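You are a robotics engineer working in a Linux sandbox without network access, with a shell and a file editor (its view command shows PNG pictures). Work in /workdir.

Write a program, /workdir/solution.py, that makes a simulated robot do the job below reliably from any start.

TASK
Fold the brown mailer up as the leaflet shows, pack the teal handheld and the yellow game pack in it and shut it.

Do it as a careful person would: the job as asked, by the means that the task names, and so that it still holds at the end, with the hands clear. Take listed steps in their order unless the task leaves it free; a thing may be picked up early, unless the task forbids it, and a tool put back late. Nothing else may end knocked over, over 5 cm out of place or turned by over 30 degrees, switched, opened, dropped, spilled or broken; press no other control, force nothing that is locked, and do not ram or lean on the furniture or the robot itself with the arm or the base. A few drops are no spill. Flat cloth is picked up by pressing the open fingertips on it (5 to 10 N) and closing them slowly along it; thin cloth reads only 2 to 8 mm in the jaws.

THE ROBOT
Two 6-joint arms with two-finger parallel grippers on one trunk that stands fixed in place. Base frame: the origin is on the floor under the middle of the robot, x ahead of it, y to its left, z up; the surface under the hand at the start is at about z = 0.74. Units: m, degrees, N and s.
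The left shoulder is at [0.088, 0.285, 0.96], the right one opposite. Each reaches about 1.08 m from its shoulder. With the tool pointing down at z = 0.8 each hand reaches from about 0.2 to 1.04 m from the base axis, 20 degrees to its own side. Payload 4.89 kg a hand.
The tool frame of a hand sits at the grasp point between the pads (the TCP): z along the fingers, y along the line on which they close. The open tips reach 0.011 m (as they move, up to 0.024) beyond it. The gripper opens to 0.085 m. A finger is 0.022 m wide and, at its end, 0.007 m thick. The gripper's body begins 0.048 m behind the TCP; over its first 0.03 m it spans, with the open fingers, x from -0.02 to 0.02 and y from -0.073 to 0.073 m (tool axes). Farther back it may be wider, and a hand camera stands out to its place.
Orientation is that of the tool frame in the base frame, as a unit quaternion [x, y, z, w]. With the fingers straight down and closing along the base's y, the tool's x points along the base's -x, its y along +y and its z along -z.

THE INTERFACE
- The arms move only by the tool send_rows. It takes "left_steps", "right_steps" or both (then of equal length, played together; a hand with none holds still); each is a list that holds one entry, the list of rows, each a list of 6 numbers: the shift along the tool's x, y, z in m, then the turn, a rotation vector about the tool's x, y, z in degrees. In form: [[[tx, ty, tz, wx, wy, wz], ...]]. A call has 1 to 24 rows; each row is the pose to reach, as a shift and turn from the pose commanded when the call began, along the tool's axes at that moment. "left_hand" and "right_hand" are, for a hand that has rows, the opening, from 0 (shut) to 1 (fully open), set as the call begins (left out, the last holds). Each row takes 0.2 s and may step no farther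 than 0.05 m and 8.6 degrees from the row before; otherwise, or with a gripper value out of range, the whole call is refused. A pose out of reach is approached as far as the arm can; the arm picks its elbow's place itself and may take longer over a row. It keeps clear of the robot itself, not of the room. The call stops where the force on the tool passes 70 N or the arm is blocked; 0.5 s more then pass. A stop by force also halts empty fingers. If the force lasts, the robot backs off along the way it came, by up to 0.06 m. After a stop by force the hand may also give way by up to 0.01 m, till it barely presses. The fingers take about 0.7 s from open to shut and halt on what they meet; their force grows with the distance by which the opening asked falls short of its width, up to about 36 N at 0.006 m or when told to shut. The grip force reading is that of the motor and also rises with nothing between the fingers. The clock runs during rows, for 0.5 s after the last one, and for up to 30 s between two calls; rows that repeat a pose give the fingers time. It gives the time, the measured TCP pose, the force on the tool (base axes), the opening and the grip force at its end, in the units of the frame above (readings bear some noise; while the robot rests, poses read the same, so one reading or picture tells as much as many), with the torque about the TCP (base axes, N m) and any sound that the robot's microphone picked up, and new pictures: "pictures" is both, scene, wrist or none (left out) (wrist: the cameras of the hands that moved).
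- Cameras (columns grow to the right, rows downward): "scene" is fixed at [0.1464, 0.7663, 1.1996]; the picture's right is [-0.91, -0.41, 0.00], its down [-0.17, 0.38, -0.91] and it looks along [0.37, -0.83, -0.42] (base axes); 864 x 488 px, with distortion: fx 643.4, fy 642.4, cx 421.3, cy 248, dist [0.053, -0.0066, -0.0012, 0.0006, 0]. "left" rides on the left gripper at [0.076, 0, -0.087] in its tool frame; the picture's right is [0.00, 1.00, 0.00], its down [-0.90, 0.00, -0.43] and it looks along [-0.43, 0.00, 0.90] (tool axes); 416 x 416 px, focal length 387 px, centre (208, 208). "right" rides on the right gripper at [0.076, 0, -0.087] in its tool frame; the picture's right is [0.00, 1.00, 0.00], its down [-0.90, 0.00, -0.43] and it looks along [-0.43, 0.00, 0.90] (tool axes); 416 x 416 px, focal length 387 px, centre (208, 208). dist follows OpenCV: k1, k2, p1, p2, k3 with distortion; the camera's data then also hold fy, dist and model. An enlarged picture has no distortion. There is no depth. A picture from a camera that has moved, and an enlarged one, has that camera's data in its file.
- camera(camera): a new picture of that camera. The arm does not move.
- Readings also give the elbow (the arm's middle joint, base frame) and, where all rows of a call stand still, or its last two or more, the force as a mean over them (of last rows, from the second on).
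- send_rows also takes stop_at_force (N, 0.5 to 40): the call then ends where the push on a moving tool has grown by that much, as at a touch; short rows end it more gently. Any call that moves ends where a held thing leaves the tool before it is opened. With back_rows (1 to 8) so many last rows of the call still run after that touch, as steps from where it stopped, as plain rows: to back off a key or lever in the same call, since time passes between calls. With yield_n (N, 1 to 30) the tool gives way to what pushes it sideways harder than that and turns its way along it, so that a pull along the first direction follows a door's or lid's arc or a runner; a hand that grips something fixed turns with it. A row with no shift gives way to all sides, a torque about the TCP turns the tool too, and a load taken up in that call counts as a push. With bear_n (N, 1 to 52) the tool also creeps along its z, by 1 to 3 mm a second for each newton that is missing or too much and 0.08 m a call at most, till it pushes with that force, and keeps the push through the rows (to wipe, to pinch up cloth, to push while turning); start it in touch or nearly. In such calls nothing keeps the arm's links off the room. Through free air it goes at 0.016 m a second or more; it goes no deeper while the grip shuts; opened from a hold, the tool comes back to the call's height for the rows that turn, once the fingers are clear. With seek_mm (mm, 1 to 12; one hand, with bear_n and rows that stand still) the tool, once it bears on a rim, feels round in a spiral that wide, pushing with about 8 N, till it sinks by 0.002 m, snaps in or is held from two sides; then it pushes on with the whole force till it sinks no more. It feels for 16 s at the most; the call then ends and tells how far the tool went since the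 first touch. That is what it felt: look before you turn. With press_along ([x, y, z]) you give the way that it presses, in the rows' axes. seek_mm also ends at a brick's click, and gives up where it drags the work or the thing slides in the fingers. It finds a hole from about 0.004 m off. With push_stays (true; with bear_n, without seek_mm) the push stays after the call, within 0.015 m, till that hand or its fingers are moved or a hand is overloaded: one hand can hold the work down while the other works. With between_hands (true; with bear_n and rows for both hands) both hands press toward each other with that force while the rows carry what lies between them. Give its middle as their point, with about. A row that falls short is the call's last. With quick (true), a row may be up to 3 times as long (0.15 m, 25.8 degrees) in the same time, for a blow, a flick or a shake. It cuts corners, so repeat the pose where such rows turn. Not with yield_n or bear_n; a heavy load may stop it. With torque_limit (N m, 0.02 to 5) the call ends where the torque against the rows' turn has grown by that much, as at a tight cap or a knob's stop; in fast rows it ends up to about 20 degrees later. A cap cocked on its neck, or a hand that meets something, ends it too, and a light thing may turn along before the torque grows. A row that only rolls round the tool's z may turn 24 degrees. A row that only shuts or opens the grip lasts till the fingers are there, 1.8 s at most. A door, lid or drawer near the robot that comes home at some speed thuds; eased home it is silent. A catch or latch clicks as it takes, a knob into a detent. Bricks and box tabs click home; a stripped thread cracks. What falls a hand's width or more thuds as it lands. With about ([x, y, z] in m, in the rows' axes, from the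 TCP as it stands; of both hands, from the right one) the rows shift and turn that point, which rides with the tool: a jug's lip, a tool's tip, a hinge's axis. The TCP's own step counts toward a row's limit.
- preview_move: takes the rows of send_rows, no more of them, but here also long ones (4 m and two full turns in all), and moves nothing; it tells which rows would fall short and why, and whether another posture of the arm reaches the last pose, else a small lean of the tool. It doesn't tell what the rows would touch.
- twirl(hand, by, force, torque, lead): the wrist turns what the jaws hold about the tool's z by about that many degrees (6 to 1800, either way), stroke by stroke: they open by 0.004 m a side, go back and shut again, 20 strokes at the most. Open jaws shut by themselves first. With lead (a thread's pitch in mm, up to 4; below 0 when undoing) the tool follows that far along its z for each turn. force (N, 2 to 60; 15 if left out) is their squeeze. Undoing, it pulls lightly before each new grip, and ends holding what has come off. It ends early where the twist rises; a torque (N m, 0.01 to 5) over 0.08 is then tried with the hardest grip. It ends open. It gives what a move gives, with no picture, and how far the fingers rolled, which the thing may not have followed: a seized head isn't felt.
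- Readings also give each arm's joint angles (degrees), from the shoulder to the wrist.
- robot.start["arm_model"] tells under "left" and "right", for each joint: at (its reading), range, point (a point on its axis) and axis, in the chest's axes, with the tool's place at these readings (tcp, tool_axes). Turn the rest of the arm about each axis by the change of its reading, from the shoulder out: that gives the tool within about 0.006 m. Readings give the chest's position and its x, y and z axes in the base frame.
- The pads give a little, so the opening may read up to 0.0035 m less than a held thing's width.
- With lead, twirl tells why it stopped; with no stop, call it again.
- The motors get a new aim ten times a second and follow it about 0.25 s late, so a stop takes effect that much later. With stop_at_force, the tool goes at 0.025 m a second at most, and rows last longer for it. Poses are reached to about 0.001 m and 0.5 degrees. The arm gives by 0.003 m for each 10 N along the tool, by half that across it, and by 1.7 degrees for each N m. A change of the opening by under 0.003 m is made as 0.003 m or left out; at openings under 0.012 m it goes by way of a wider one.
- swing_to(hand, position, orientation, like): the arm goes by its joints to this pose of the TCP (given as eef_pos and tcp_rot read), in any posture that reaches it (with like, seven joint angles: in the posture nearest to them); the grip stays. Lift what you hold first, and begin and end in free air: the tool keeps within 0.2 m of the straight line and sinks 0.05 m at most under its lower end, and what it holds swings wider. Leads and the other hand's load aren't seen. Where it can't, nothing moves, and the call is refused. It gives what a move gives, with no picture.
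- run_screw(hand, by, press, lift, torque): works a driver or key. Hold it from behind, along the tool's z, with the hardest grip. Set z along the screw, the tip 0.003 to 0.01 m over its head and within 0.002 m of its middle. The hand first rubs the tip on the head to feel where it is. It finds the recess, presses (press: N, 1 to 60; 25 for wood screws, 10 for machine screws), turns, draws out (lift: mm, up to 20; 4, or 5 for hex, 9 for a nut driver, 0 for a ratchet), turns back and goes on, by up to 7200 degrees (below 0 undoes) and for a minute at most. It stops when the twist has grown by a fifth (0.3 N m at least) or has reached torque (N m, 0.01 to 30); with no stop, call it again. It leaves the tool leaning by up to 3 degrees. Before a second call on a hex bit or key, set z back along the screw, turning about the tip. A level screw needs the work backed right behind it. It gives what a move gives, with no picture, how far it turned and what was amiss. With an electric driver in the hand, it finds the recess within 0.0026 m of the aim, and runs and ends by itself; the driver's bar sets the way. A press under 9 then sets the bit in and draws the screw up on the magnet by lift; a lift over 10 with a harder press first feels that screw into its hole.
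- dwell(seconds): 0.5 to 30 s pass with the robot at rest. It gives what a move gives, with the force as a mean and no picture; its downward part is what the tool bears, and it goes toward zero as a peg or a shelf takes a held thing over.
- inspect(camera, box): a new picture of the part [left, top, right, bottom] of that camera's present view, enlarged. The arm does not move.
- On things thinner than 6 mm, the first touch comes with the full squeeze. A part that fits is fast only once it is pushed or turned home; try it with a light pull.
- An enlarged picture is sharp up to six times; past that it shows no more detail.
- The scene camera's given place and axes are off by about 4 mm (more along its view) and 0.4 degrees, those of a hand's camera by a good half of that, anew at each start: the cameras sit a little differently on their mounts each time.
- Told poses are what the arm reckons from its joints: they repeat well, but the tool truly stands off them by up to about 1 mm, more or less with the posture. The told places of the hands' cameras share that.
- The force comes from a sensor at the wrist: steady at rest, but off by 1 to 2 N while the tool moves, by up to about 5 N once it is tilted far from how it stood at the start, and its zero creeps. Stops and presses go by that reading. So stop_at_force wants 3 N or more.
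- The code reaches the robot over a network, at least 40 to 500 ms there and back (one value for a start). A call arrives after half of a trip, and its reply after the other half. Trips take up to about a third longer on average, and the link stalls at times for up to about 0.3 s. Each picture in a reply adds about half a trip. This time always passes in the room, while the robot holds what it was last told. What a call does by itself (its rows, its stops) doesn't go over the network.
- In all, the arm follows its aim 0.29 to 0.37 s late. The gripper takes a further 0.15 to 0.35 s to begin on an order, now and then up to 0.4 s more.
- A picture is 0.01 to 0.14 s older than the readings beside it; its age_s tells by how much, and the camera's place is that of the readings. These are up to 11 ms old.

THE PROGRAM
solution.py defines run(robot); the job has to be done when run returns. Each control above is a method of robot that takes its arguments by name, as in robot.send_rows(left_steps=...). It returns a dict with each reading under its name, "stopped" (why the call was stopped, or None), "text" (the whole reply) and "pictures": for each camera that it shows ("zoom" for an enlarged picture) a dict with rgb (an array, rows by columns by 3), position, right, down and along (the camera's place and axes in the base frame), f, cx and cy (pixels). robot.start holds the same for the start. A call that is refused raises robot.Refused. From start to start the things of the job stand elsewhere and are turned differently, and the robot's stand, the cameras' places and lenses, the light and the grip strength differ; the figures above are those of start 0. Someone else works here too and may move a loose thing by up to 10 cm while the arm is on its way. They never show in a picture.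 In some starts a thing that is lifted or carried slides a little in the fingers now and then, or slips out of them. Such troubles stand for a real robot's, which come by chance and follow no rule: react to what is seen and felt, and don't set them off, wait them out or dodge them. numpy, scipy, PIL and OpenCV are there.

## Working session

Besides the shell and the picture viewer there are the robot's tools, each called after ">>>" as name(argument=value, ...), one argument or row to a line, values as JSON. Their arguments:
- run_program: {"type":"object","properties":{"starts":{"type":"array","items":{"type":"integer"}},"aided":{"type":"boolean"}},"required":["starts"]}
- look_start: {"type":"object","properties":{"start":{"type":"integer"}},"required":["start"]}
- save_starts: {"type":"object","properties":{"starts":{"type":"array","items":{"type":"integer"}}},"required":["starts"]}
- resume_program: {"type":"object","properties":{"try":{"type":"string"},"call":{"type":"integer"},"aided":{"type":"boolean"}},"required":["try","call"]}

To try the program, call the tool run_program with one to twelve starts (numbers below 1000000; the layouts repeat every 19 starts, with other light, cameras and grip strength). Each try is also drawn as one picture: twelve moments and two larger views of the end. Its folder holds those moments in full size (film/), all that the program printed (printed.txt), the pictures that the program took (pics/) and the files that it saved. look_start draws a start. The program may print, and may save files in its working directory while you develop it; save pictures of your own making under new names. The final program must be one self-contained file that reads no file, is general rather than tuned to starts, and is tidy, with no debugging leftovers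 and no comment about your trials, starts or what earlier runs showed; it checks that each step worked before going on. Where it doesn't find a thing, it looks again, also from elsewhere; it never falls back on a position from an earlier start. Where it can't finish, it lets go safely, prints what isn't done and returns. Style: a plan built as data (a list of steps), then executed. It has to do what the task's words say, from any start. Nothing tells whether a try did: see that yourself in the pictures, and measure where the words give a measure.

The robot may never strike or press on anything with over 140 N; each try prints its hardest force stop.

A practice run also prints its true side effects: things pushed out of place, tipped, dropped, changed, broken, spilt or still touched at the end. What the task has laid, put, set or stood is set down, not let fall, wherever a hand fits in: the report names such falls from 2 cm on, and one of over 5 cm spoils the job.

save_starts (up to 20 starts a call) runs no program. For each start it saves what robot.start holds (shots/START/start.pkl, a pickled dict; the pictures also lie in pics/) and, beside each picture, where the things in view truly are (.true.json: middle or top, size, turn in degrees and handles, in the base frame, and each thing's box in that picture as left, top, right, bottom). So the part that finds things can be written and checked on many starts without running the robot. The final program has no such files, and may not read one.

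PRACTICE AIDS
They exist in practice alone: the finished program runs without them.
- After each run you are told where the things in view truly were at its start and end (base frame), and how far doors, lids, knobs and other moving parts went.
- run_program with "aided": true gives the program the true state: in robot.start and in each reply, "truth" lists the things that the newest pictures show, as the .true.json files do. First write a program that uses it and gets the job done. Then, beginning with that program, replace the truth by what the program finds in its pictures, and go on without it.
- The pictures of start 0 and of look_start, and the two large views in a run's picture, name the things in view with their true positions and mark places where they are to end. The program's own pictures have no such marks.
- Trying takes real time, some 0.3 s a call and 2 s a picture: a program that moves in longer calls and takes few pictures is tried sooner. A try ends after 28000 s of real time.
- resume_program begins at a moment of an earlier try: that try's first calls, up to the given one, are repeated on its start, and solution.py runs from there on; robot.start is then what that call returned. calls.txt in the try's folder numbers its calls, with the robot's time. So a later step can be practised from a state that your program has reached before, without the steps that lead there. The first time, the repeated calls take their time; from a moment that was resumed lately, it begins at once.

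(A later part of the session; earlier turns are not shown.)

```bash
cd /workdir && ls && wc -l src/*.py && cat src/10_geometry.py src/20_vision.py
```

```text
__pycache__
dbg.sh
dev
l.sh
last.sh
loc.sh
lsum.sh
mk.sh
pics
r.sh
runs
shots
solution.py
src
src_bak_0445
start0
tmp
  183 src/10_geometry.py
  223 src/20_vision.py
  180 src/30_hands.py
  224 src/40_job.py
  316 src/50_folding.py
  180 src/60_packing.py
  132 src/70_plan.py
 1438 total
"""Folds the brown mailer as its leaflet shows, packs the handheld and the game pack in it and shuts it.

Lengths are in mm, angles in degrees and forces in N. The mailer's own frame has its origin on the table under
the middle of the floor panel, u to the right as seen from the front wall, v toward the lid and z up.
A side is -1 for left and +1 for right. One hand holds the mailer down while the other folds it.
"""
from dataclasses import dataclass, field, replace
from functools import partial
from itertools import product
from operator import itemgetter
from typing import Callable, Optional

import cv2
import numpy as np
from scipy.ndimage import map_coordinates
from scipy.spatial.transform import Rotation

LEFT, RIGHT = -1, 1
SIDE_NAME = {LEFT: "left", RIGHT: "right"}
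U, V, UP = np.eye(3)
TABLE = 740.0


class Trouble(Exception):
    """Something did not go as it should; the step can be tried again."""


# ---------------------------------------------------------------------------------------------- geometry

def sin(angle):
    return np.sin(np.radians(angle))


def cos(angle):
    return np.cos(np.radians(angle))


def bearing(x, y):
    return np.degrees(np.arctan2(y, x))


def wrap(angle, period=360):
    return (angle + period / 2) % period - period / 2


def unit(vector):
    return np.asarray(vector, float) / np.linalg.norm(vector)


def turn(axis, angle):
    return cv2.Rodrigues(np.asarray(axis, float) * np.radians(angle))[0]


def axes(z, x):
    """The axes whose z is as given and whose x is as near as can be to the one given."""
    z = unit(z)
    x = unit(x - z * np.dot(x, z))
    return np.column_stack([x, np.cross(z, x), z])


def frame(position, rotation=np.eye(3)):
    result = np.eye(4)
    result[:3, :3], result[:3, 3] = rotation, position
    return result


def on_table(state):
    """The frame of a thing that lies at state's x, y and yaw."""
    return frame((state["x"], state["y"], TABLE + state.get("z", 0)), turn(UP, state["yaw"]))


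def shift(state, other):
    return np.hypot(state["x"] - other["x"], state["y"] - other["y"])


def carry(transform, points):
    return np.asarray(points, float) @ transform[:3, :3].T + transform[:3, 3]


def turn_between(start, end):
    return Rotation.from_matrix(start[:3, :3].T @ end[:3, :3]).as_rotvec(degrees=True)


def distance(start, end):
    """The shift and the turn from one frame to another."""
    return np.linalg.norm(end[:3, 3] - start[:3, 3]), np.linalg.norm(turn_between(start, end))


def blend(start, end, share):
    return frame(start[:3, 3] + (end[:3, 3] - start[:3, 3]) * share,
                 start[:3, :3] @ turn(turn_between(start, end), share))


def rectangle(u0, u1, v0, v1):
    return [(u0, v0), (u1, v0), (u1, v1), (u0, v1)]


def prism(outline, bottom, top):
    return np.array([(u, v, z) for z in (bottom, top) for u, v in outline])


# ---------------------------------------------------------------------------------------------- the things

CARD = 2.7              # thickness of the board; the creases lie in its middle plane
HALF = CARD / 2
WALL_V = 56.4           # creases of the front and back walls
WALL = 59.0             # height of these walls
LID = 109.5
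FLAP = 52.6
WING_U = 84.5           # creases of the lid's wings
EAR_U = 92.5            # creases of the ears
SIDE_U = 95.9           # creases of the outer side walls
RIDGE_U = 158.0         # middle of the strip that becomes a side wall's ridge
TAB_U = 218.3           # free edge of an inner side wall
RIDGE_TOP = 61.6
LID_HINGE = np.array([0, WALL_V, HALF + WALL])


def blank():
    """The mailer's panels as laid flat: name -> (parent, point on the crease, its axis, outline)."""
    lid_v = WALL_V + WALL
    flap_v = lid_v + LID
    flap = [(80.7, flap_v), (80.7, 256.5), (79.1, 264.5), (74.5, 271.3), (67.7, 275.9), (59.7, flap_v + FLAP)]
    ear = [(EAR_U, 59.3), (140.5, 59.3), (144, 63), (144, 97), (119, 111), (EAR_U, 113.5)]
    wing = [(WING_U, 118), (92, 119), (100, 122), (110, 130), (120, 141), (134.3, 163), (134.3, 199.5), (WING_U, 218)]
    inner = [(161.7, -53.6), (TAB_U, -50.6), (TAB_U, 50.6), (161.7, 53.6)]
    panels = {
        "floor": (None, None, None, rectangle(-SIDE_U, SIDE_U, -WALL_V, WALL_V)),
        "front": ("floor", -WALL_V * V, -U, rectangle(-EAR_U, EAR_U, -lid_v, -WALL_V)),
        "back": ("floor", WALL_V * V, U, rectangle(-EAR_U, EAR_U, WALL_V, lid_v)),
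        "lid": ("back", lid_v * V, U, rectangle(-WING_U, WING_U, lid_v, flap_v)),
        "flap": ("lid", flap_v * V, U, flap + [(-u, v) for u, v in flap[::-1]]),
    }
    for side, name in SIDE_NAME.items():
        for part, parent, crease, outline in (
                ("front ear", "front", EAR_U, [(u, -v) for u, v in ear]),
                ("back ear", "back", EAR_U, ear),
                ("wing", "lid", WING_U, wing),
                ("outer", "floor", SIDE_U, rectangle(SIDE_U, 154.8, -58, 58)),
                ("ridge", f"{name} outer", 154.8, rectangle(154.8, 161.7, -53.8, 53.8)),
                ("inner", f"{name} ridge", 161.7, inner)):
            panels[f"{name} {part}"] = (parent, side * crease * U, -side * V, [(side * u, v) for u, v in outline])
    return panels


class Mailer:
    """Its state holds x, y, yaw and the angle of each panel's crease."""
    name, colour = "mailer", "brown"
    panels = blank()
    slabs = {name: prism(panel[3], -HALF, HALF) for name, panel in panels.items()}
    flat = {name: 0.0 for name in panels if name != "floor"}

    def solids(self, state):
        frames = {"floor": on_table(state) @ frame(HALF * UP)}
        for name in self.flat:
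            parent, point, axis, _ = self.panels[name]
            fold = turn(axis, state[name])
            frames[name] = frames[parent] @ frame(point - fold @ point, fold)
        return [carry(frames[name], slab) for name, slab in self.slabs.items()]


@dataclass(frozen=True)
class Item:
    """A flat block with rounded corners. Its state holds x, y, z and the yaw of its length."""
    name: str
    colour: str
    length: float
    width: float
    height: float
    rounding: float

    def solids(self, state):
        half = np.array([self.length, self.width]) / 2 - self.rounding
        outline = [half * np.sign([cos(corner), sin(corner)]) + self.rounding * np.array([cos(angle), sin(angle)])
                   for corner in (45, 135, 225, 315) for angle in (corner - 45, corner, corner + 45)]
        return [carry(on_table(state), prism(outline, 1, self.height - 1))]


MAILER = Mailer()
HANDHELD = Item("handheld", "teal", 120, 52, 18, 8)
GAME_PACK = Item("game pack", "yellow", 52, 42, 17, 2)


# ---------------------------------------------------------------------------------------------- seeing

COLOURS = {"brown": (12, 39.5, 0.17), "yellow": (39.5, 66, 0.42), "teal": (173, 205, 0.40)}  # hues, least saturation


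def silhouette(shapes, size, scale=1.0):
    """A mask of the convex hulls of these sets of pixel positions."""
    mask = np.zeros(size, np.uint8)
    for pixels in shapes:
        corners = np.clip(((pixels + 0.5) * scale - 0.5) * 16, -1e5, 1e5).astype(np.int32)
        cv2.fillConvexPoly(mask, cv2.convexHull(corners), 1, shift=4)
    return mask


def block(size):
    return np.ones((size, size), np.uint8)


class View:
    """One picture with its camera. mount corrects the camera's told place: a shift and a turn in its own axes."""

    def __init__(self, picture, mount, occluders):
        rgb = picture["rgb"]
        self.focal, self.centre = picture["f"], np.array([picture["cx"], picture["cy"]]) - 0.5
        if "dist" in picture:
            lens = np.array([[self.focal, 0, self.centre[0]], [0, self.focal, self.centre[1]], [0, 0, 1]])
            rgb = cv2.undistort(rgb, lens, np.asarray(picture["dist"], float))
        self.told = frame(1000 * np.asarray(picture["position"]),
                          axes(picture["along"], np.asarray(picture["right"], float)))
        self.mount, self.size, self.known = mount, rgb.shape[:2], {}
        self.rgb = (rgb / self.white(rgb) / 255).astype(np.float32)
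        near = [part for part in occluders if (carry(np.linalg.inv(self.camera()), part)[:, 2] > 20).all()]
        self.hidden = cv2.dilate(silhouette([self.project(part) for part in near], self.size), block(9))

    @staticmethod
    def white(rgb):
        """The colour cast, from the grey parts of the picture."""
        pixels = rgb[::3, ::3].reshape(-1, 3).astype(float)
        high, low = pixels.max(1), pixels.min(1)
        grey = pixels[(high - low < 0.2 * high) & (high > 90) & (high < 252)]
        return np.median(grey / grey.mean(1, keepdims=True), 0) if len(grey) > 200 else np.ones(3)

    def camera(self):
        return self.told @ frame(self.mount[:3], turn(self.mount[3:], 1))

    def project(self, points):
        camera = self.camera()
        local = (points - camera[:3, 3]) @ camera[:3, :3]
        return local[..., :2] / np.maximum(local[..., 2:], 10) * self.focal + self.centre

    def ground(self, pixels, height):
        """Where the rays of these pixels meet the plane at this height over the table."""
        camera = self.camera()
        rays = np.column_stack([(pixels - self.centre) / self.focal, np.ones(len(pixels))]) @ camera[:3, :3].T
        return camera[:2, 3] + rays[:, :2] * (TABLE + height - camera[2, 3]) / np.minimum(rays[:, 2:], -0.05)

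    def open_at(self, pixels):
        """Which of these pixels lie in the picture and are not behind the robot."""
        return map_coordinates(self.hidden, np.moveaxis(pixels, -1, 0)[::-1], order=0, cval=1) == 0

    def area(self, colour):
        """For a colour: its mask, a small map of votes for and against it, and the distance from its edge."""
        if colour not in self.known:
            low, high, least = COLOURS[colour]
            fine = cv2.resize(cv2.GaussianBlur(self.rgb, (0, 0), 0.6), None, fx=2, fy=2, interpolation=cv2.INTER_CUBIC)
            hue, saturation, value = cv2.split(cv2.cvtColor(np.maximum(fine, 0), cv2.COLOR_RGB2HSV))
            mask = ((hue > low) & (hue < high) & (saturation > least) & (value > 0.08)).astype(np.uint8)
            mask = cv2.morphologyEx(cv2.morphologyEx(mask, cv2.MORPH_OPEN, block(3)), cv2.MORPH_CLOSE, block(7))
            if colour != "brown":       # the items bear screens and labels within their colour
                outlines = cv2.findContours(mask, cv2.RETR_EXTERNAL, cv2.CHAIN_APPROX_SIMPLE)[0]
                mask = silhouette([outline[:, 0] for outline in outlines], mask.shape)
            outside, inside = (cv2.distanceTransform(part, cv2.DIST_L2, 5) for part in (1 - mask, mask))
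            edge = np.minimum(outside, 200) - np.minimum(inside, 200) + mask - 0.5
            edge = cv2.resize(edge, self.size[::-1], interpolation=cv2.INTER_AREA) / 2
            votes = np.where(edge < 0, 1.0, -1.0) * (1 - self.hidden)
            if colour == "brown":       # an item may lie in or before the mailer
                votes[self.area("teal")[0] | self.area("yellow")[0]] = 0
            self.known[colour] = edge < 0, cv2.resize(votes, None, fx=0.5, fy=0.5, interpolation=cv2.INTER_AREA), edge
        return self.known[colour]

    def blobs(self, colour):
        """The pixels of each patch of this colour, the largest first."""
        count, labels, stats, _ = cv2.connectedComponentsWithStats(self.area(colour)[0].astype(np.uint8))
        order = sorted(range(1, count), key=lambda label: -stats[label, cv2.CC_STAT_AREA])
        return [np.argwhere(labels == label)[:, ::-1] for label in order[:4] if stats[label, cv2.CC_STAT_AREA] > 40]

    def marks(self, solids):
        """Where thin dark lines lie on the table, apart from these solids: the leaflet's foot, a cloth's folds."""
        grey = cv2.GaussianBlur(self.rgb.min(2), (0, 0), 0.7)
        known = cv2.dilate(silhouette([self.project(solid) for solid in solids], self.size), block(17)) | self.hidden
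        dark = (grey < 0.8 * cv2.morphologyEx(grey, cv2.MORPH_CLOSE, block(7))) & (known == 0)
        _, labels, stats, _ = cv2.connectedComponentsWithStats(dark.astype(np.uint8))
        return self.ground(np.argwhere(dark & (stats[labels, cv2.CC_STAT_AREA] > 15))[:, ::-1], 0)

    def overlap(self, thing, state):
        """Pixels of the thing's colour that it would cover in this state, less those of other colours."""
        votes = self.area(thing.colour)[1]
        return votes[silhouette([self.project(solid) for solid in thing.solids(state)], votes.shape, 0.5) > 0].sum()

    def outline(self, solids):
        """Samples of the visible outline of these solids, each as two corner numbers and a share between them."""
        shapes = [self.project(solid) for solid in solids]
        covered = cv2.morphologyEx(silhouette(shapes, self.size), cv2.MORPH_CLOSE, block(7))
        samples, first = [], 0
        for pixels in shapes:
            hull = cv2.convexHull(pixels.astype(np.float32), returnPoints=False)[:, 0]
            for a, b in zip(hull, np.roll(hull, -1)):
                along = pixels[b] - pixels[a]
                count = min(int(np.linalg.norm(along) / 4), 120)
                if count:
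                    shares = (np.arange(count) + 0.5) / count
                    points = pixels[a] + shares[:, None] * along
                    beside = points + 2.5 * unit((along[1], -along[0]))
                    free = map_coordinates(covered, beside.T[::-1], order=0, cval=1) == 0
                    samples += [(first + a, first + b, share) for share in shares[free & self.open_at(points)]]
            first += len(pixels)
        return np.array(samples).reshape(-1, 3)

    def misfit(self, thing, solids, samples):
        """How many pixels each sample of the outline lies outside the thing's colour."""
        corners, shares = np.vstack(solids)[samples[:, :2].astype(int)], samples[:, 2:]
        pixels = self.project(corners[:, 0] * (1 - shares) + corners[:, 1] * shares)
        return map_coordinates(self.area(thing.colour)[2], pixels.T[::-1], order=1, mode="nearest")

    def agreement(self, thing, state):
        """The share of the thing's outline that the picture bears out."""
        solids = thing.solids(state)
        misfit = self.misfit(thing, solids, self.outline(solids))
        return np.sum(abs(misfit) < 2) / max(len(misfit), 30)


def climb(view, thing, guess, free):
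    """Changes the free entries of a guess in ever smaller steps while it fits better. Gives its score and the state.

    A crease counts as less likely the farther it is from its guess, so one that the outline doesn't show stays put.
    """
    def score(state):
        return view.overlap(thing, state) - sum(abs(state[name] - guess[name]) for name in free if name not in PLACE)

    best, state = score(guess), guess
    for step in (16, 8, 4, 2):
        for _ in range(8):
            before = best
            for name, sign in product(free, (1, -1)):
                trial = {**state, name: state[name] + sign * step * (0.5 if name == "yaw" else 1)}
                best, state = max((best, state), (score(trial), trial), key=itemgetter(0))
            if best == before:
                break
    return best, state


def refine(views, thing, state, free, mounts=()):
    """Fits the free entries of the state, and the given camera mounts, to the outlines in the views."""
    spread = np.array([50 if name in PLACE else 6 for name in free] + [3, 3, 4, 0.3, 0.3, 0.3] * len(mounts))
    change = np.zeros(len(spread))

    def changed(by):
        for number, mount in enumerate(mounts):
            mount[:] = by[len(free) + 6 * number:][:6]
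        return {**state, **{name: state[name] + amount for name, amount in zip(free, by)}}

    def misfits(by):
        solids = thing.solids(changed(by))
        return np.concatenate([view.misfit(thing, solids, part) for view, part in zip(views, samples)])

    for softness in (6, 3, 1.5, 1):
        samples = [view.outline(thing.solids(changed(change))) for view in views]
        for _ in range(3):
            misfit = misfits(change)
            slope = np.column_stack([(misfits(change + nudge) - misfits(change - nudge)) / (2 * nudge.sum())
                                     for nudge in np.diag(np.minimum(spread / 10, 0.3))])
            weighted = slope.T * 0.5 / (1 + (misfit / softness) ** 2) ** 2
            change -= np.linalg.solve(weighted @ slope + np.diag(spread ** -2.0),
                                      weighted @ misfit + change / spread ** 2)
    return changed(change)


PLACE = ["x", "y", "yaw"]


def match(view, thing, guesses, free=()):
    """The best fit that starts from one of these guesses, or None if the picture does not bear it out."""
    if not guesses:
        return None
    free = PLACE + list(free)
    _, state = max((climb(view, thing, guess, free) for guess in guesses), key=itemgetter(0))
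    state = refine([view], thing, state, free)
    return state if view.agreement(thing, state) > 0.55 else None


def search_mailer(view, folds):
    """Looks for the mailer, folded as given, all over the picture."""
    guesses = []
    for pixels, yaw in product(view.blobs("brown")[:2], range(0, 360, 15)):
        state = {**folds, "x": 0, "y": 0, "yaw": yaw}
        middle = np.vstack(MAILER.solids(state)).mean(0)
        state["x"], state["y"] = view.ground(pixels, middle[2] - TABLE).mean(0) - middle[:2]
        guesses.append(state)
    return match(view, MAILER, sorted(guesses, key=partial(view.overlap, MAILER))[-6:])


def patches(view, item, height):
    """The rough places of the patches that have an item's colour and about its size."""
    for pixels in view.blobs(item.colour):
        (x, y), sides, yaw = cv2.minAreaRect(view.ground(pixels, height + item.height / 2).astype(np.float32))
        if np.prod(sides) > 0.4 * item.length * item.width and max(np.sort(sides) - (item.width, item.length)) < 60:
            yield {"x": x, "y": y, "z": height, "yaw": yaw + 90 * (sides[0] < sides[1])}


def glimpse(view, item, near, height=0.0):
    """Roughly where an item is that should be near some place, and may be tilted or partly hidden."""
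    return next((rough for rough in patches(view, item, height) if shift(rough, near) < 170), None)


def search_item(view, item, height=0.0):
    """Looks for an item that lies flat at this height over the table and is wholly in view, all over the picture."""
    for rough in patches(view, item, height):
        state = match(view, item, [{**rough, "yaw": rough["yaw"] + more} for more in (0, 45, 90, 135)])
        if state and view.open_at(view.project(item.solids(state)[0])).all():
            return state
    return None
```

```bash
cd /workdir && cat src/30_hands.py src/40_job.py
```

```text
# ---------------------------------------------------------------------------------------------- the hands

OPEN = 85.0
PAD = 11.0              # half the width of a finger
FINGER = 5.5            # thickness of a fingertip
STIFFNESS = 3.3         # of an arm along its tool, in N per mm
CAMERA = np.array([76.0, 0, -87])   # in the tool's frame
CAMERA_TILT = 25.4


def tip_length(opening):
    """How far the fingertips reach beyond the TCP; they swing on links of 57.5 mm."""
    return np.sqrt(57.5 ** 2 - (opening / 2 - 5.7) ** 2) - 33.6


def tool(to_u=0, to_v=0, camera=-V):
    """The axes of a hand that points down and leans by these angles toward u and v, its camera on the given side."""
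    return axes(-UP - U * np.tan(np.radians(to_u)) - V * np.tan(np.radians(to_v)), camera)


def tip(point, rotation, opening=0.0, toward=None, depth=0.0):
    """The pose that puts the middle between the fingertips on a point.

    With toward, it is the tip of the finger on that side, this deep behind its pad.
    """
    across = 0 if toward is None else np.sign(toward @ rotation[:, 1]) * (opening / 2 + depth)
    return frame(point - rotation @ (0, across, tip_length(opening)), rotation)


def tips(points, rotation, opening=0.0):
    return [tip(point, rotation, opening) for point in points]


def girth(direction, rotation):
    """How far the shut fingertips reach from their middle in this direction."""
    return PAD * abs(direction @ rotation[:, 0]) + FINGER * abs(direction @ rotation[:, 1])


def proper(pose):
    """A mirrored pose made right-handed again; the gripper is its own mirror image."""
    return pose @ np.diag([1, np.sign(np.linalg.det(pose)), 1, 1])


class Rig:
    """The robot with its two hands and its newest readings."""

    def __init__(self, robot):
        self.robot, self.readings = robot, dict(robot.start)
        self.hands = {side: Hand(self, side) for side in SIDE_NAME}

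    def call(self, control, **arguments):
        try:
            reply = getattr(self.robot, control)(**arguments)
        except self.robot.Refused as refusal:
            raise Trouble(f"the robot refused a move: {refusal}") from refusal
        self.readings.update(reply)
        return reply

    def wait(self, seconds):
        self.call("dwell", seconds=seconds)

    def view(self, camera, mount):
        picture = self.call("camera", camera=camera)["pictures"][camera]
        return View(picture, mount, [part for hand in self.hands.values() for part in hand.solids()])


class Hand:
    """One arm. The poses and directions that it is given are in the frame `site`.

    That frame may be a mirror image, so that a move written for the right side serves the left side too.
    """

    def __init__(self, rig, side):
        self.rig, self.side, self.name = rig, side, SIDE_NAME[side]
        self.site, self.aim, self.mount = np.eye(4), self.measured(), np.zeros(6)
        self.loaded, self.clicks = False, 0

    def reading(self, what):
        return np.asarray(self.rig.readings[f"{self.name}_{what}"], float)

    def measured(self):
        return frame(1000 * self.reading("eef_pos"), Rotation.from_quat(self.reading("tcp_rot")).as_matrix())

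    def in_base(self, pose):
        return proper(self.site @ pose)

    def pose(self):
        """The pose last asked for."""
        return proper(np.linalg.inv(self.site) @ self.aim)

    def fingertips(self):
        return carry(np.linalg.inv(self.site) @ self.measured(), (0, 0, tip_length(self.gap())))

    def gap(self):
        return 1000 * self.reading("finger_gap")

    def support(self):
        """The upward force on the tool."""
        return self.reading("ft_force")[2]

    def solids(self):
        """Convex parts that cover the gripper, its camera and the wrist."""
        half = self.gap() / 2
        parts = [prism([(48 * cos(angle), 48 * sin(angle)) for angle in range(0, 360, 45)], -300, -60),
                 prism(rectangle(-60, 100, -22, 22), -125, -66)]
        for side in SIDE_NAME:
            end = prism(rectangle(-PAD, PAD, side * half, side * (half + 9)), -10, tip_length(self.gap()))
            parts.append(np.vstack([end, prism(rectangle(-20, 20, side * 8, side * 73), -75, -55)]))
        return [carry(self.measured(), part) for part in parts]

    def view(self):
        return self.rig.view(self.name, self.mount)

    def move(self, *poses, opening=None, stride=40, rest=0, **options):
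        """Goes through these poses and stays for some rows. True if it ended at a touch that was asked for."""
        rows, last = [], self.aim
        for pose in [self.in_base(pose) for pose in poses] or [self.aim]:
            shift, angle = distance(last, pose)
            count = max(1, int(np.ceil(max(shift / stride, angle / 7.4))))
            rows += [blend(last, pose, (number + 1) / count) for number in range(count)]
            last = pose
        rows += [last] * rest
        if opening is not None:
            options[f"{self.name}_hand"] = float(np.clip(opening / OPEN, 0, 1))
        for _ in range(len(rows) + 5):
            stopped = self.play(rows[:24], options)
            if not stopped:
                rows = rows[24:]
                if not rows:
                    return False
            elif "left the tool" in stopped and not self.loaded:    # only card that the fingers brushed
                rows = rows[np.argmin([sum(distance(self.aim, row)) for row in rows[:24]]):]
            elif "stop_at_force" in options and "left the tool" not in stopped:
                return True
            else:
                break
        raise Trouble(stopped)

    def steps(self, rows):
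        """These poses in the base frame, as the argument that the robot takes."""
        steps = [[*carry(np.linalg.inv(self.aim), row[:3, 3]) / 1000, *turn_between(self.aim, row)] for row in rows]
        return {f"{self.name}_steps": [np.array(steps).tolist()]}

    def reaches(self, *poses):
        reply = self.rig.call("preview_move", **self.steps([self.in_base(pose) for pose in poses]))
        return "would fall short" not in reply["text"]

    def play(self, rows, options):
        """Sends one call's rows and tells why they were stopped, if they were."""
        reply = self.rig.call("send_rows", **self.steps(rows), **options)
        self.clicks += sum(line.count("click") for line in reply["text"].split("\n") if line.startswith("heard"))
        short = f"{self.name} hand out of reach" in reply["text"]
        self.aim = self.measured() if reply["stopped"] or short else rows[-1]
        if short and not reply["stopped"] and max(distance(self.aim, rows[-1])) > 10:
            raise Trouble(f"the {self.name} hand can't reach so far")
        return reply["stopped"]

    def travel(self, *poses, opening=None):
        """Goes through free air, rolling the way round that the wrist allows, and comes to rest."""
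        def roll(pose):
            return wrap(self.side * bearing(-pose[0, 0], -pose[1, 0]) - 20)

        if abs(roll(self.in_base(poses[0])) - roll(self.aim)) > 180:
            poses = (blend(self.pose(), poses[0], 0.5) @ frame(0, turn(UP, 180)), *poses)
        self.move(*poses, opening=opening, rest=1)
        self.aim = self.measured()

    def rise(self, height, **options):
        self.move(frame(height * UP) @ self.pose(), **options)

    def retreat(self, pose, **options):
        """Goes to this pose or, if the arm can't get there, straight up."""
        self.move(pose if self.reaches(pose) else frame(120 * UP) @ self.pose(), **options)

    def bear(self, force, way=-UP, rest=5, **options):
        """Creeps this way until it pushes with this force."""
        along = self.aim[:3, :3].T @ self.site[:3, :3] @ way
        self.move(rest=rest, bear_n=force, press_along=along.tolist(), **options)


# ---------------------------------------------------------------------------------------------- keeping track

# Places of a hand's camera: ahead of, beside and over what it looks at, then the hand's roll and the camera's tilt.
OVERVIEWS = [(-20, 160, 470, 0, 14), (60, 230, 400, 100, 32), (-170, 190, 370, 48, 40)]
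MAILER_VIEWS = [(-170, 190, 370, 48, 41), (-40, 250, 380, 85, 38), (-120, 150, 470, 30, 26)]
INTO_MAILER = [(-30, 110, 360, 70, 20), (-25, 20, 370, 45, 8), (-80, -10, 390, 10, 14)]
AROUND = 200.0          # a hand passes the standing lid this far to the side
ITEMS = (HANDHELD, GAME_PACK)


class Job:
    """Where the things are, as last seen, and which hand holds the mailer how."""

    def __init__(self, robot):
        self.rig = Rig(robot)
        self.hands = self.rig.hands
        self.mailer = {**MAILER.flat, "x": 420, "y": 0, "yaw": -90}     # where to look first: before the robot
        self.items, self.obstacles = {}, np.zeros((0, 2))
        self.held, self.last_view = None, None
        self.table = None       # the least x and the greatest y at which the table is known to bear something
        self.place = None       # where the mailer is to be folded

    def other(self, hand):
        return self.hands[-hand.side]

    def attend(self, hand):
        """Gives a hand the mailer's frame, mirrored if need be so that u points to the hand's own side."""
        hand.site = on_table(self.mailer) @ np.diag([-hand.side * np.sign(sin(self.mailer["yaw"]) or 1), 1, 1, 1])

    def stand(self, hand, station, thing=None):
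        """Brings a hand's camera to a place from which it sees a thing, the wrist staying clear of the shelf."""
        self.attend(hand)
        u, v, z = hand.fingertips()
        if u < AROUND - 10 and v > WALL_V and z < 200:
            hand.retreat(frame((AROUND - u) * U) @ hand.pose())
        ahead, beside, over, roll, tilt = station
        thing = thing or self.mailer
        rotation = turn(UP, hand.side * roll) @ tool(CAMERA_TILT - tilt, 0, -U)
        eye = (np.clip(thing["x"] + ahead, 200, 540 - max(over - 400, 0)),
               np.clip(thing["y"] - hand.side * beside, -330, 330), TABLE + over)
        hand.site = np.eye(4)
        goal = frame(eye - rotation @ CAMERA, rotation)
        if max(distance(hand.aim, goal)) > 12:
            hand.travel(goal, opening=OPEN)
        self.attend(hand)

    def loose_creases(self):
        """The creases that may change whenever the mailer is handled; a locked side wall holds the back wall."""
        return ["lid", "flap"] + ([] if any(hand.clicks for hand in self.hands.values()) else ["back"])

    def look(self, hand, outcomes=({},), doubted=()):
        """Finds the mailer anew and tells how far it has moved.

        Its creases have come to the angles of one of the outcomes; the doubted ones are measured.
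        """
        guesses = [{**self.mailer, **outcome} for outcome in outcomes]
        free = list(dict.fromkeys([*self.loose_creases(), *doubted]))
        for station in MAILER_VIEWS:
            self.stand(hand, station)
            view = hand.view()
            seen = match(view, MAILER, guesses, free) or search_mailer(view, guesses[0])
            if seen:
                moved = shift(seen, self.mailer) + 2 * abs(wrap(seen["yaw"] - self.mailer["yaw"]))
                self.mailer, self.last_view = seen, view
                self.attend(hand)
                return moved
        raise Trouble("the mailer can't be made out")

    def note_items(self, views):
        """Takes each item's place from the nearest of the views that shows it."""
        for item in ITEMS:
            sightings = [(np.linalg.norm(view.camera()[:3, 3] - on_table(state)[:3, 3]), state)
                         for view in views for state in [search_item(view, item)] if state]
            if sightings:
                self.items[item] = min(sightings, key=lambda sighting: sighting[0])[1]

    def free_hands(self):
        return [hand for hand in self.hands.values() if not (self.held and self.held[0] is hand)]

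    def scan(self, item):
        """Looks all over the table for an item."""
        rough = None
        for ahead, station, hand in product((0, 150), OVERVIEWS, self.free_hands()):
            self.stand(hand, station, {**self.mailer, "x": self.mailer["x"] + ahead})
            view = hand.view()
            self.stand(hand, MAILER_VIEWS[0])
            seen, rough = search_item(view, item), rough or glimpse(view, item, self.mailer)
            if seen:
                break
        if not (seen or rough):
            raise Trouble(f"the {item.name} is nowhere to be seen")
        self.items[item] = seen or rough

    def footprint(self, item):
        """The corners of an item in the mailer's frame, as last seen."""
        return carry(np.linalg.inv(on_table(self.mailer)), item.solids(self.items[item])[0])[:, :2]

    def lies_inside(self, item):
        return (abs(self.footprint(item).mean(0)) < (EAR_U, WALL_V)).all()

    def lies_clear(self, item):
        """Whether an item leaves room for the wings and the flap to slide in along the walls."""
        u, v = self.footprint(item).T
        return abs(u).max() < 78 and -49 < v.min() and v.max() < 62

    def look_inside(self, hand, item):
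        """Looks for an item on the mailer's floor or on the handheld, from several places in case of glare."""
        heights = [CARD] + [CARD + HANDHELD.height] * (item is not HANDHELD)
        flat = rough = None
        for station in INTO_MAILER:
            self.stand(hand, station)
            view = hand.view()
            sightings = [state for height in heights for state in [search_item(view, item, height)] if state]
            flat = max(sightings, key=partial(view.agreement, item), default=flat)
            rough = glimpse(view, item, self.mailer, CARD) or rough
            if flat or rough:
                self.items[item] = flat or rough
            if flat and self.lies_clear(item):
                break
        return item in self.items and self.lies_inside(item)

    def place_of(self, item):
        """Where an item lies; one that has been lost from sight is looked for."""
        if item not in self.items:
            hand = self.free_hands()[0]
            self.look_inside(hand, item)
            self.stand(hand, MAILER_VIEWS[0])
        if item not in self.items:
            self.scan(item)
        return self.items[item]


def survey(job, _):
    """Finds the blank, the items and what else stands about, and corrects the hand cameras' places by the blank."""
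    job.mailer = search_mailer(job.rig.view("scene", np.zeros(6)), MAILER.flat) or job.mailer
    views = []
    for hand in job.hands.values():
        hand.mount[:] = 0
        for station in OVERVIEWS:
            job.stand(hand, station)
            views.append(hand.view())
    seen = match(views[-1], MAILER, [job.mailer]) or search_mailer(views[-1], MAILER.flat)
    if not seen:
        raise Trouble("the blank can't be made out")
    job.mailer = refine(views, MAILER, seen, PLACE, [hand.mount for hand in job.hands.values()])
    if min(view.agreement(MAILER, job.mailer) for view in views) < 0.6:
        raise Trouble("the pictures disagree on where the blank lies")
    job.note_items(views)
    for item in ITEMS:
        if item not in job.items:
            job.scan(item)
    solids = MAILER.solids(job.mailer) + [item.solids(state)[0] for item, state in job.items.items()]
    marks = np.vstack([view.marks(solids) for view in views])
    marks = marks[(marks[:, 0] > job.mailer["x"] - WALL_V) & (abs(marks - (500, 0)).max(1) < 450)]
    job.obstacles = np.unique(np.round(marks / 8), axis=0) * 8
    job.table = np.vstack(solids)[:, 0].min(), np.vstack(solids)[:, 1].max()


# ---------------------------------------------------------------------------------------------- making room

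# Strips of table about the mailer, each as its half width and its two ends along v.
TRAY = [(96, -58, 58)]
FOOTPRINT = [(221, -58, 58), (144, -115, 115)]
ROOM_FOR_LID = [(135, 115, 262), (30, 262, 300)]
ROOM_FOR_FINGERS = [(250, -20, 20), (221, -58, 58), (170, -145, 125), (125, 0, 210)]
ROOM_BEHIND = [(180, 0, 228)]


def clearance(state, points, strips):
    """How far the nearest of these points lies from the strips about a mailer in this state."""
    u, v = ((points - (state["x"], state["y"])) @ turn(UP, state["yaw"])[:2, :2]).T
    return min(np.max([abs(u) - half, near - v, v - far], 0).min(initial=1000) for half, near, far in strips)


def rim(item, state):
    """Points all round an item."""
    corners = item.solids(state)[0][:12, :2]
    return np.vstack([corners + share * (np.roll(corners, 1, 0) - corners) for share in (0, 0.33, 0.67)])


def haul_path(start, goal, count):
    twist = wrap(goal["yaw"] - start["yaw"])
    return [{**start, "x": start["x"] + (goal["x"] - start["x"]) * share, "yaw": start["yaw"] + twist * share,
             "y": start["y"] + (goal["y"] - start["y"]) * share} for share in np.linspace(0, 1, count)]


def room(job, place, points):
    """How far these points are from being in the way, if the mailer is hauled to this place and folded there."""
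    gaps = [clearance(state, points, FOOTPRINT) for state in haul_path(job.mailer, place, 9)]
    if job.mailer["back"] < 25:
        gaps.append(clearance(job.mailer, points, ROOM_FOR_LID))
    return min(clearance(place, points, ROOM_FOR_FINGERS), *gaps)


def in_the_way(job, place):
    return [item for item, state in job.items.items() if room(job, place, rim(item, state)) < 6]


def choose_place(job):
    """Where to fold: square before the robot, within easy reach, on the table and with room for the hands."""
    def cost(place):
        x, y = place["x"], place["y"]
        gap = clearance(place, job.obstacles, ROOM_FOR_FINGERS + ROOM_BEHIND)
        off_table = max(job.table[0] + WALL_V + WALL - x, 0)
        awkward = max(400 - x, x - 470, 0) + 3 * max(375 - x, 0) + max(abs(y) - 30, 0) * np.interp(x, (390, 440), (2, 0.5))
        return (10 * max(12 - gap, 0) + 5 * off_table + awkward + shift(place, job.mailer) / 10
                + 40 * len(in_the_way(job, place)))

    return min(({"x": x, "y": y, "yaw": -90} for x, y in product(range(350, 510, 10), range(-100, 101, 10))), key=cost)


def choose_spot(job, item):
    """The nearest place on the table at which an item is out of the way and the fingers fit round it."""
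    start = job.items[item]
    others = np.vstack([job.obstacles] + [rim(other, state) for other, state in job.items.items() if other is not item])

    def cost(spot):
        edge = rim(item, spot)
        nearest = np.linalg.norm(edge[::3, None] - others, axis=2).min(initial=1000)
        off_table = max(job.table[0] - edge[:, 0].min(), edge[:, 1].max() - job.table[1], 0)
        return 10 * (max(25 - room(job, job.place, edge), 0) + max(35 - nearest, 0) + off_table) + shift(spot, start)

    return min(({**start, "x": x, "y": y} for x, y in product(range(360, 700, 15), range(-390, 391, 15))), key=cost)
```

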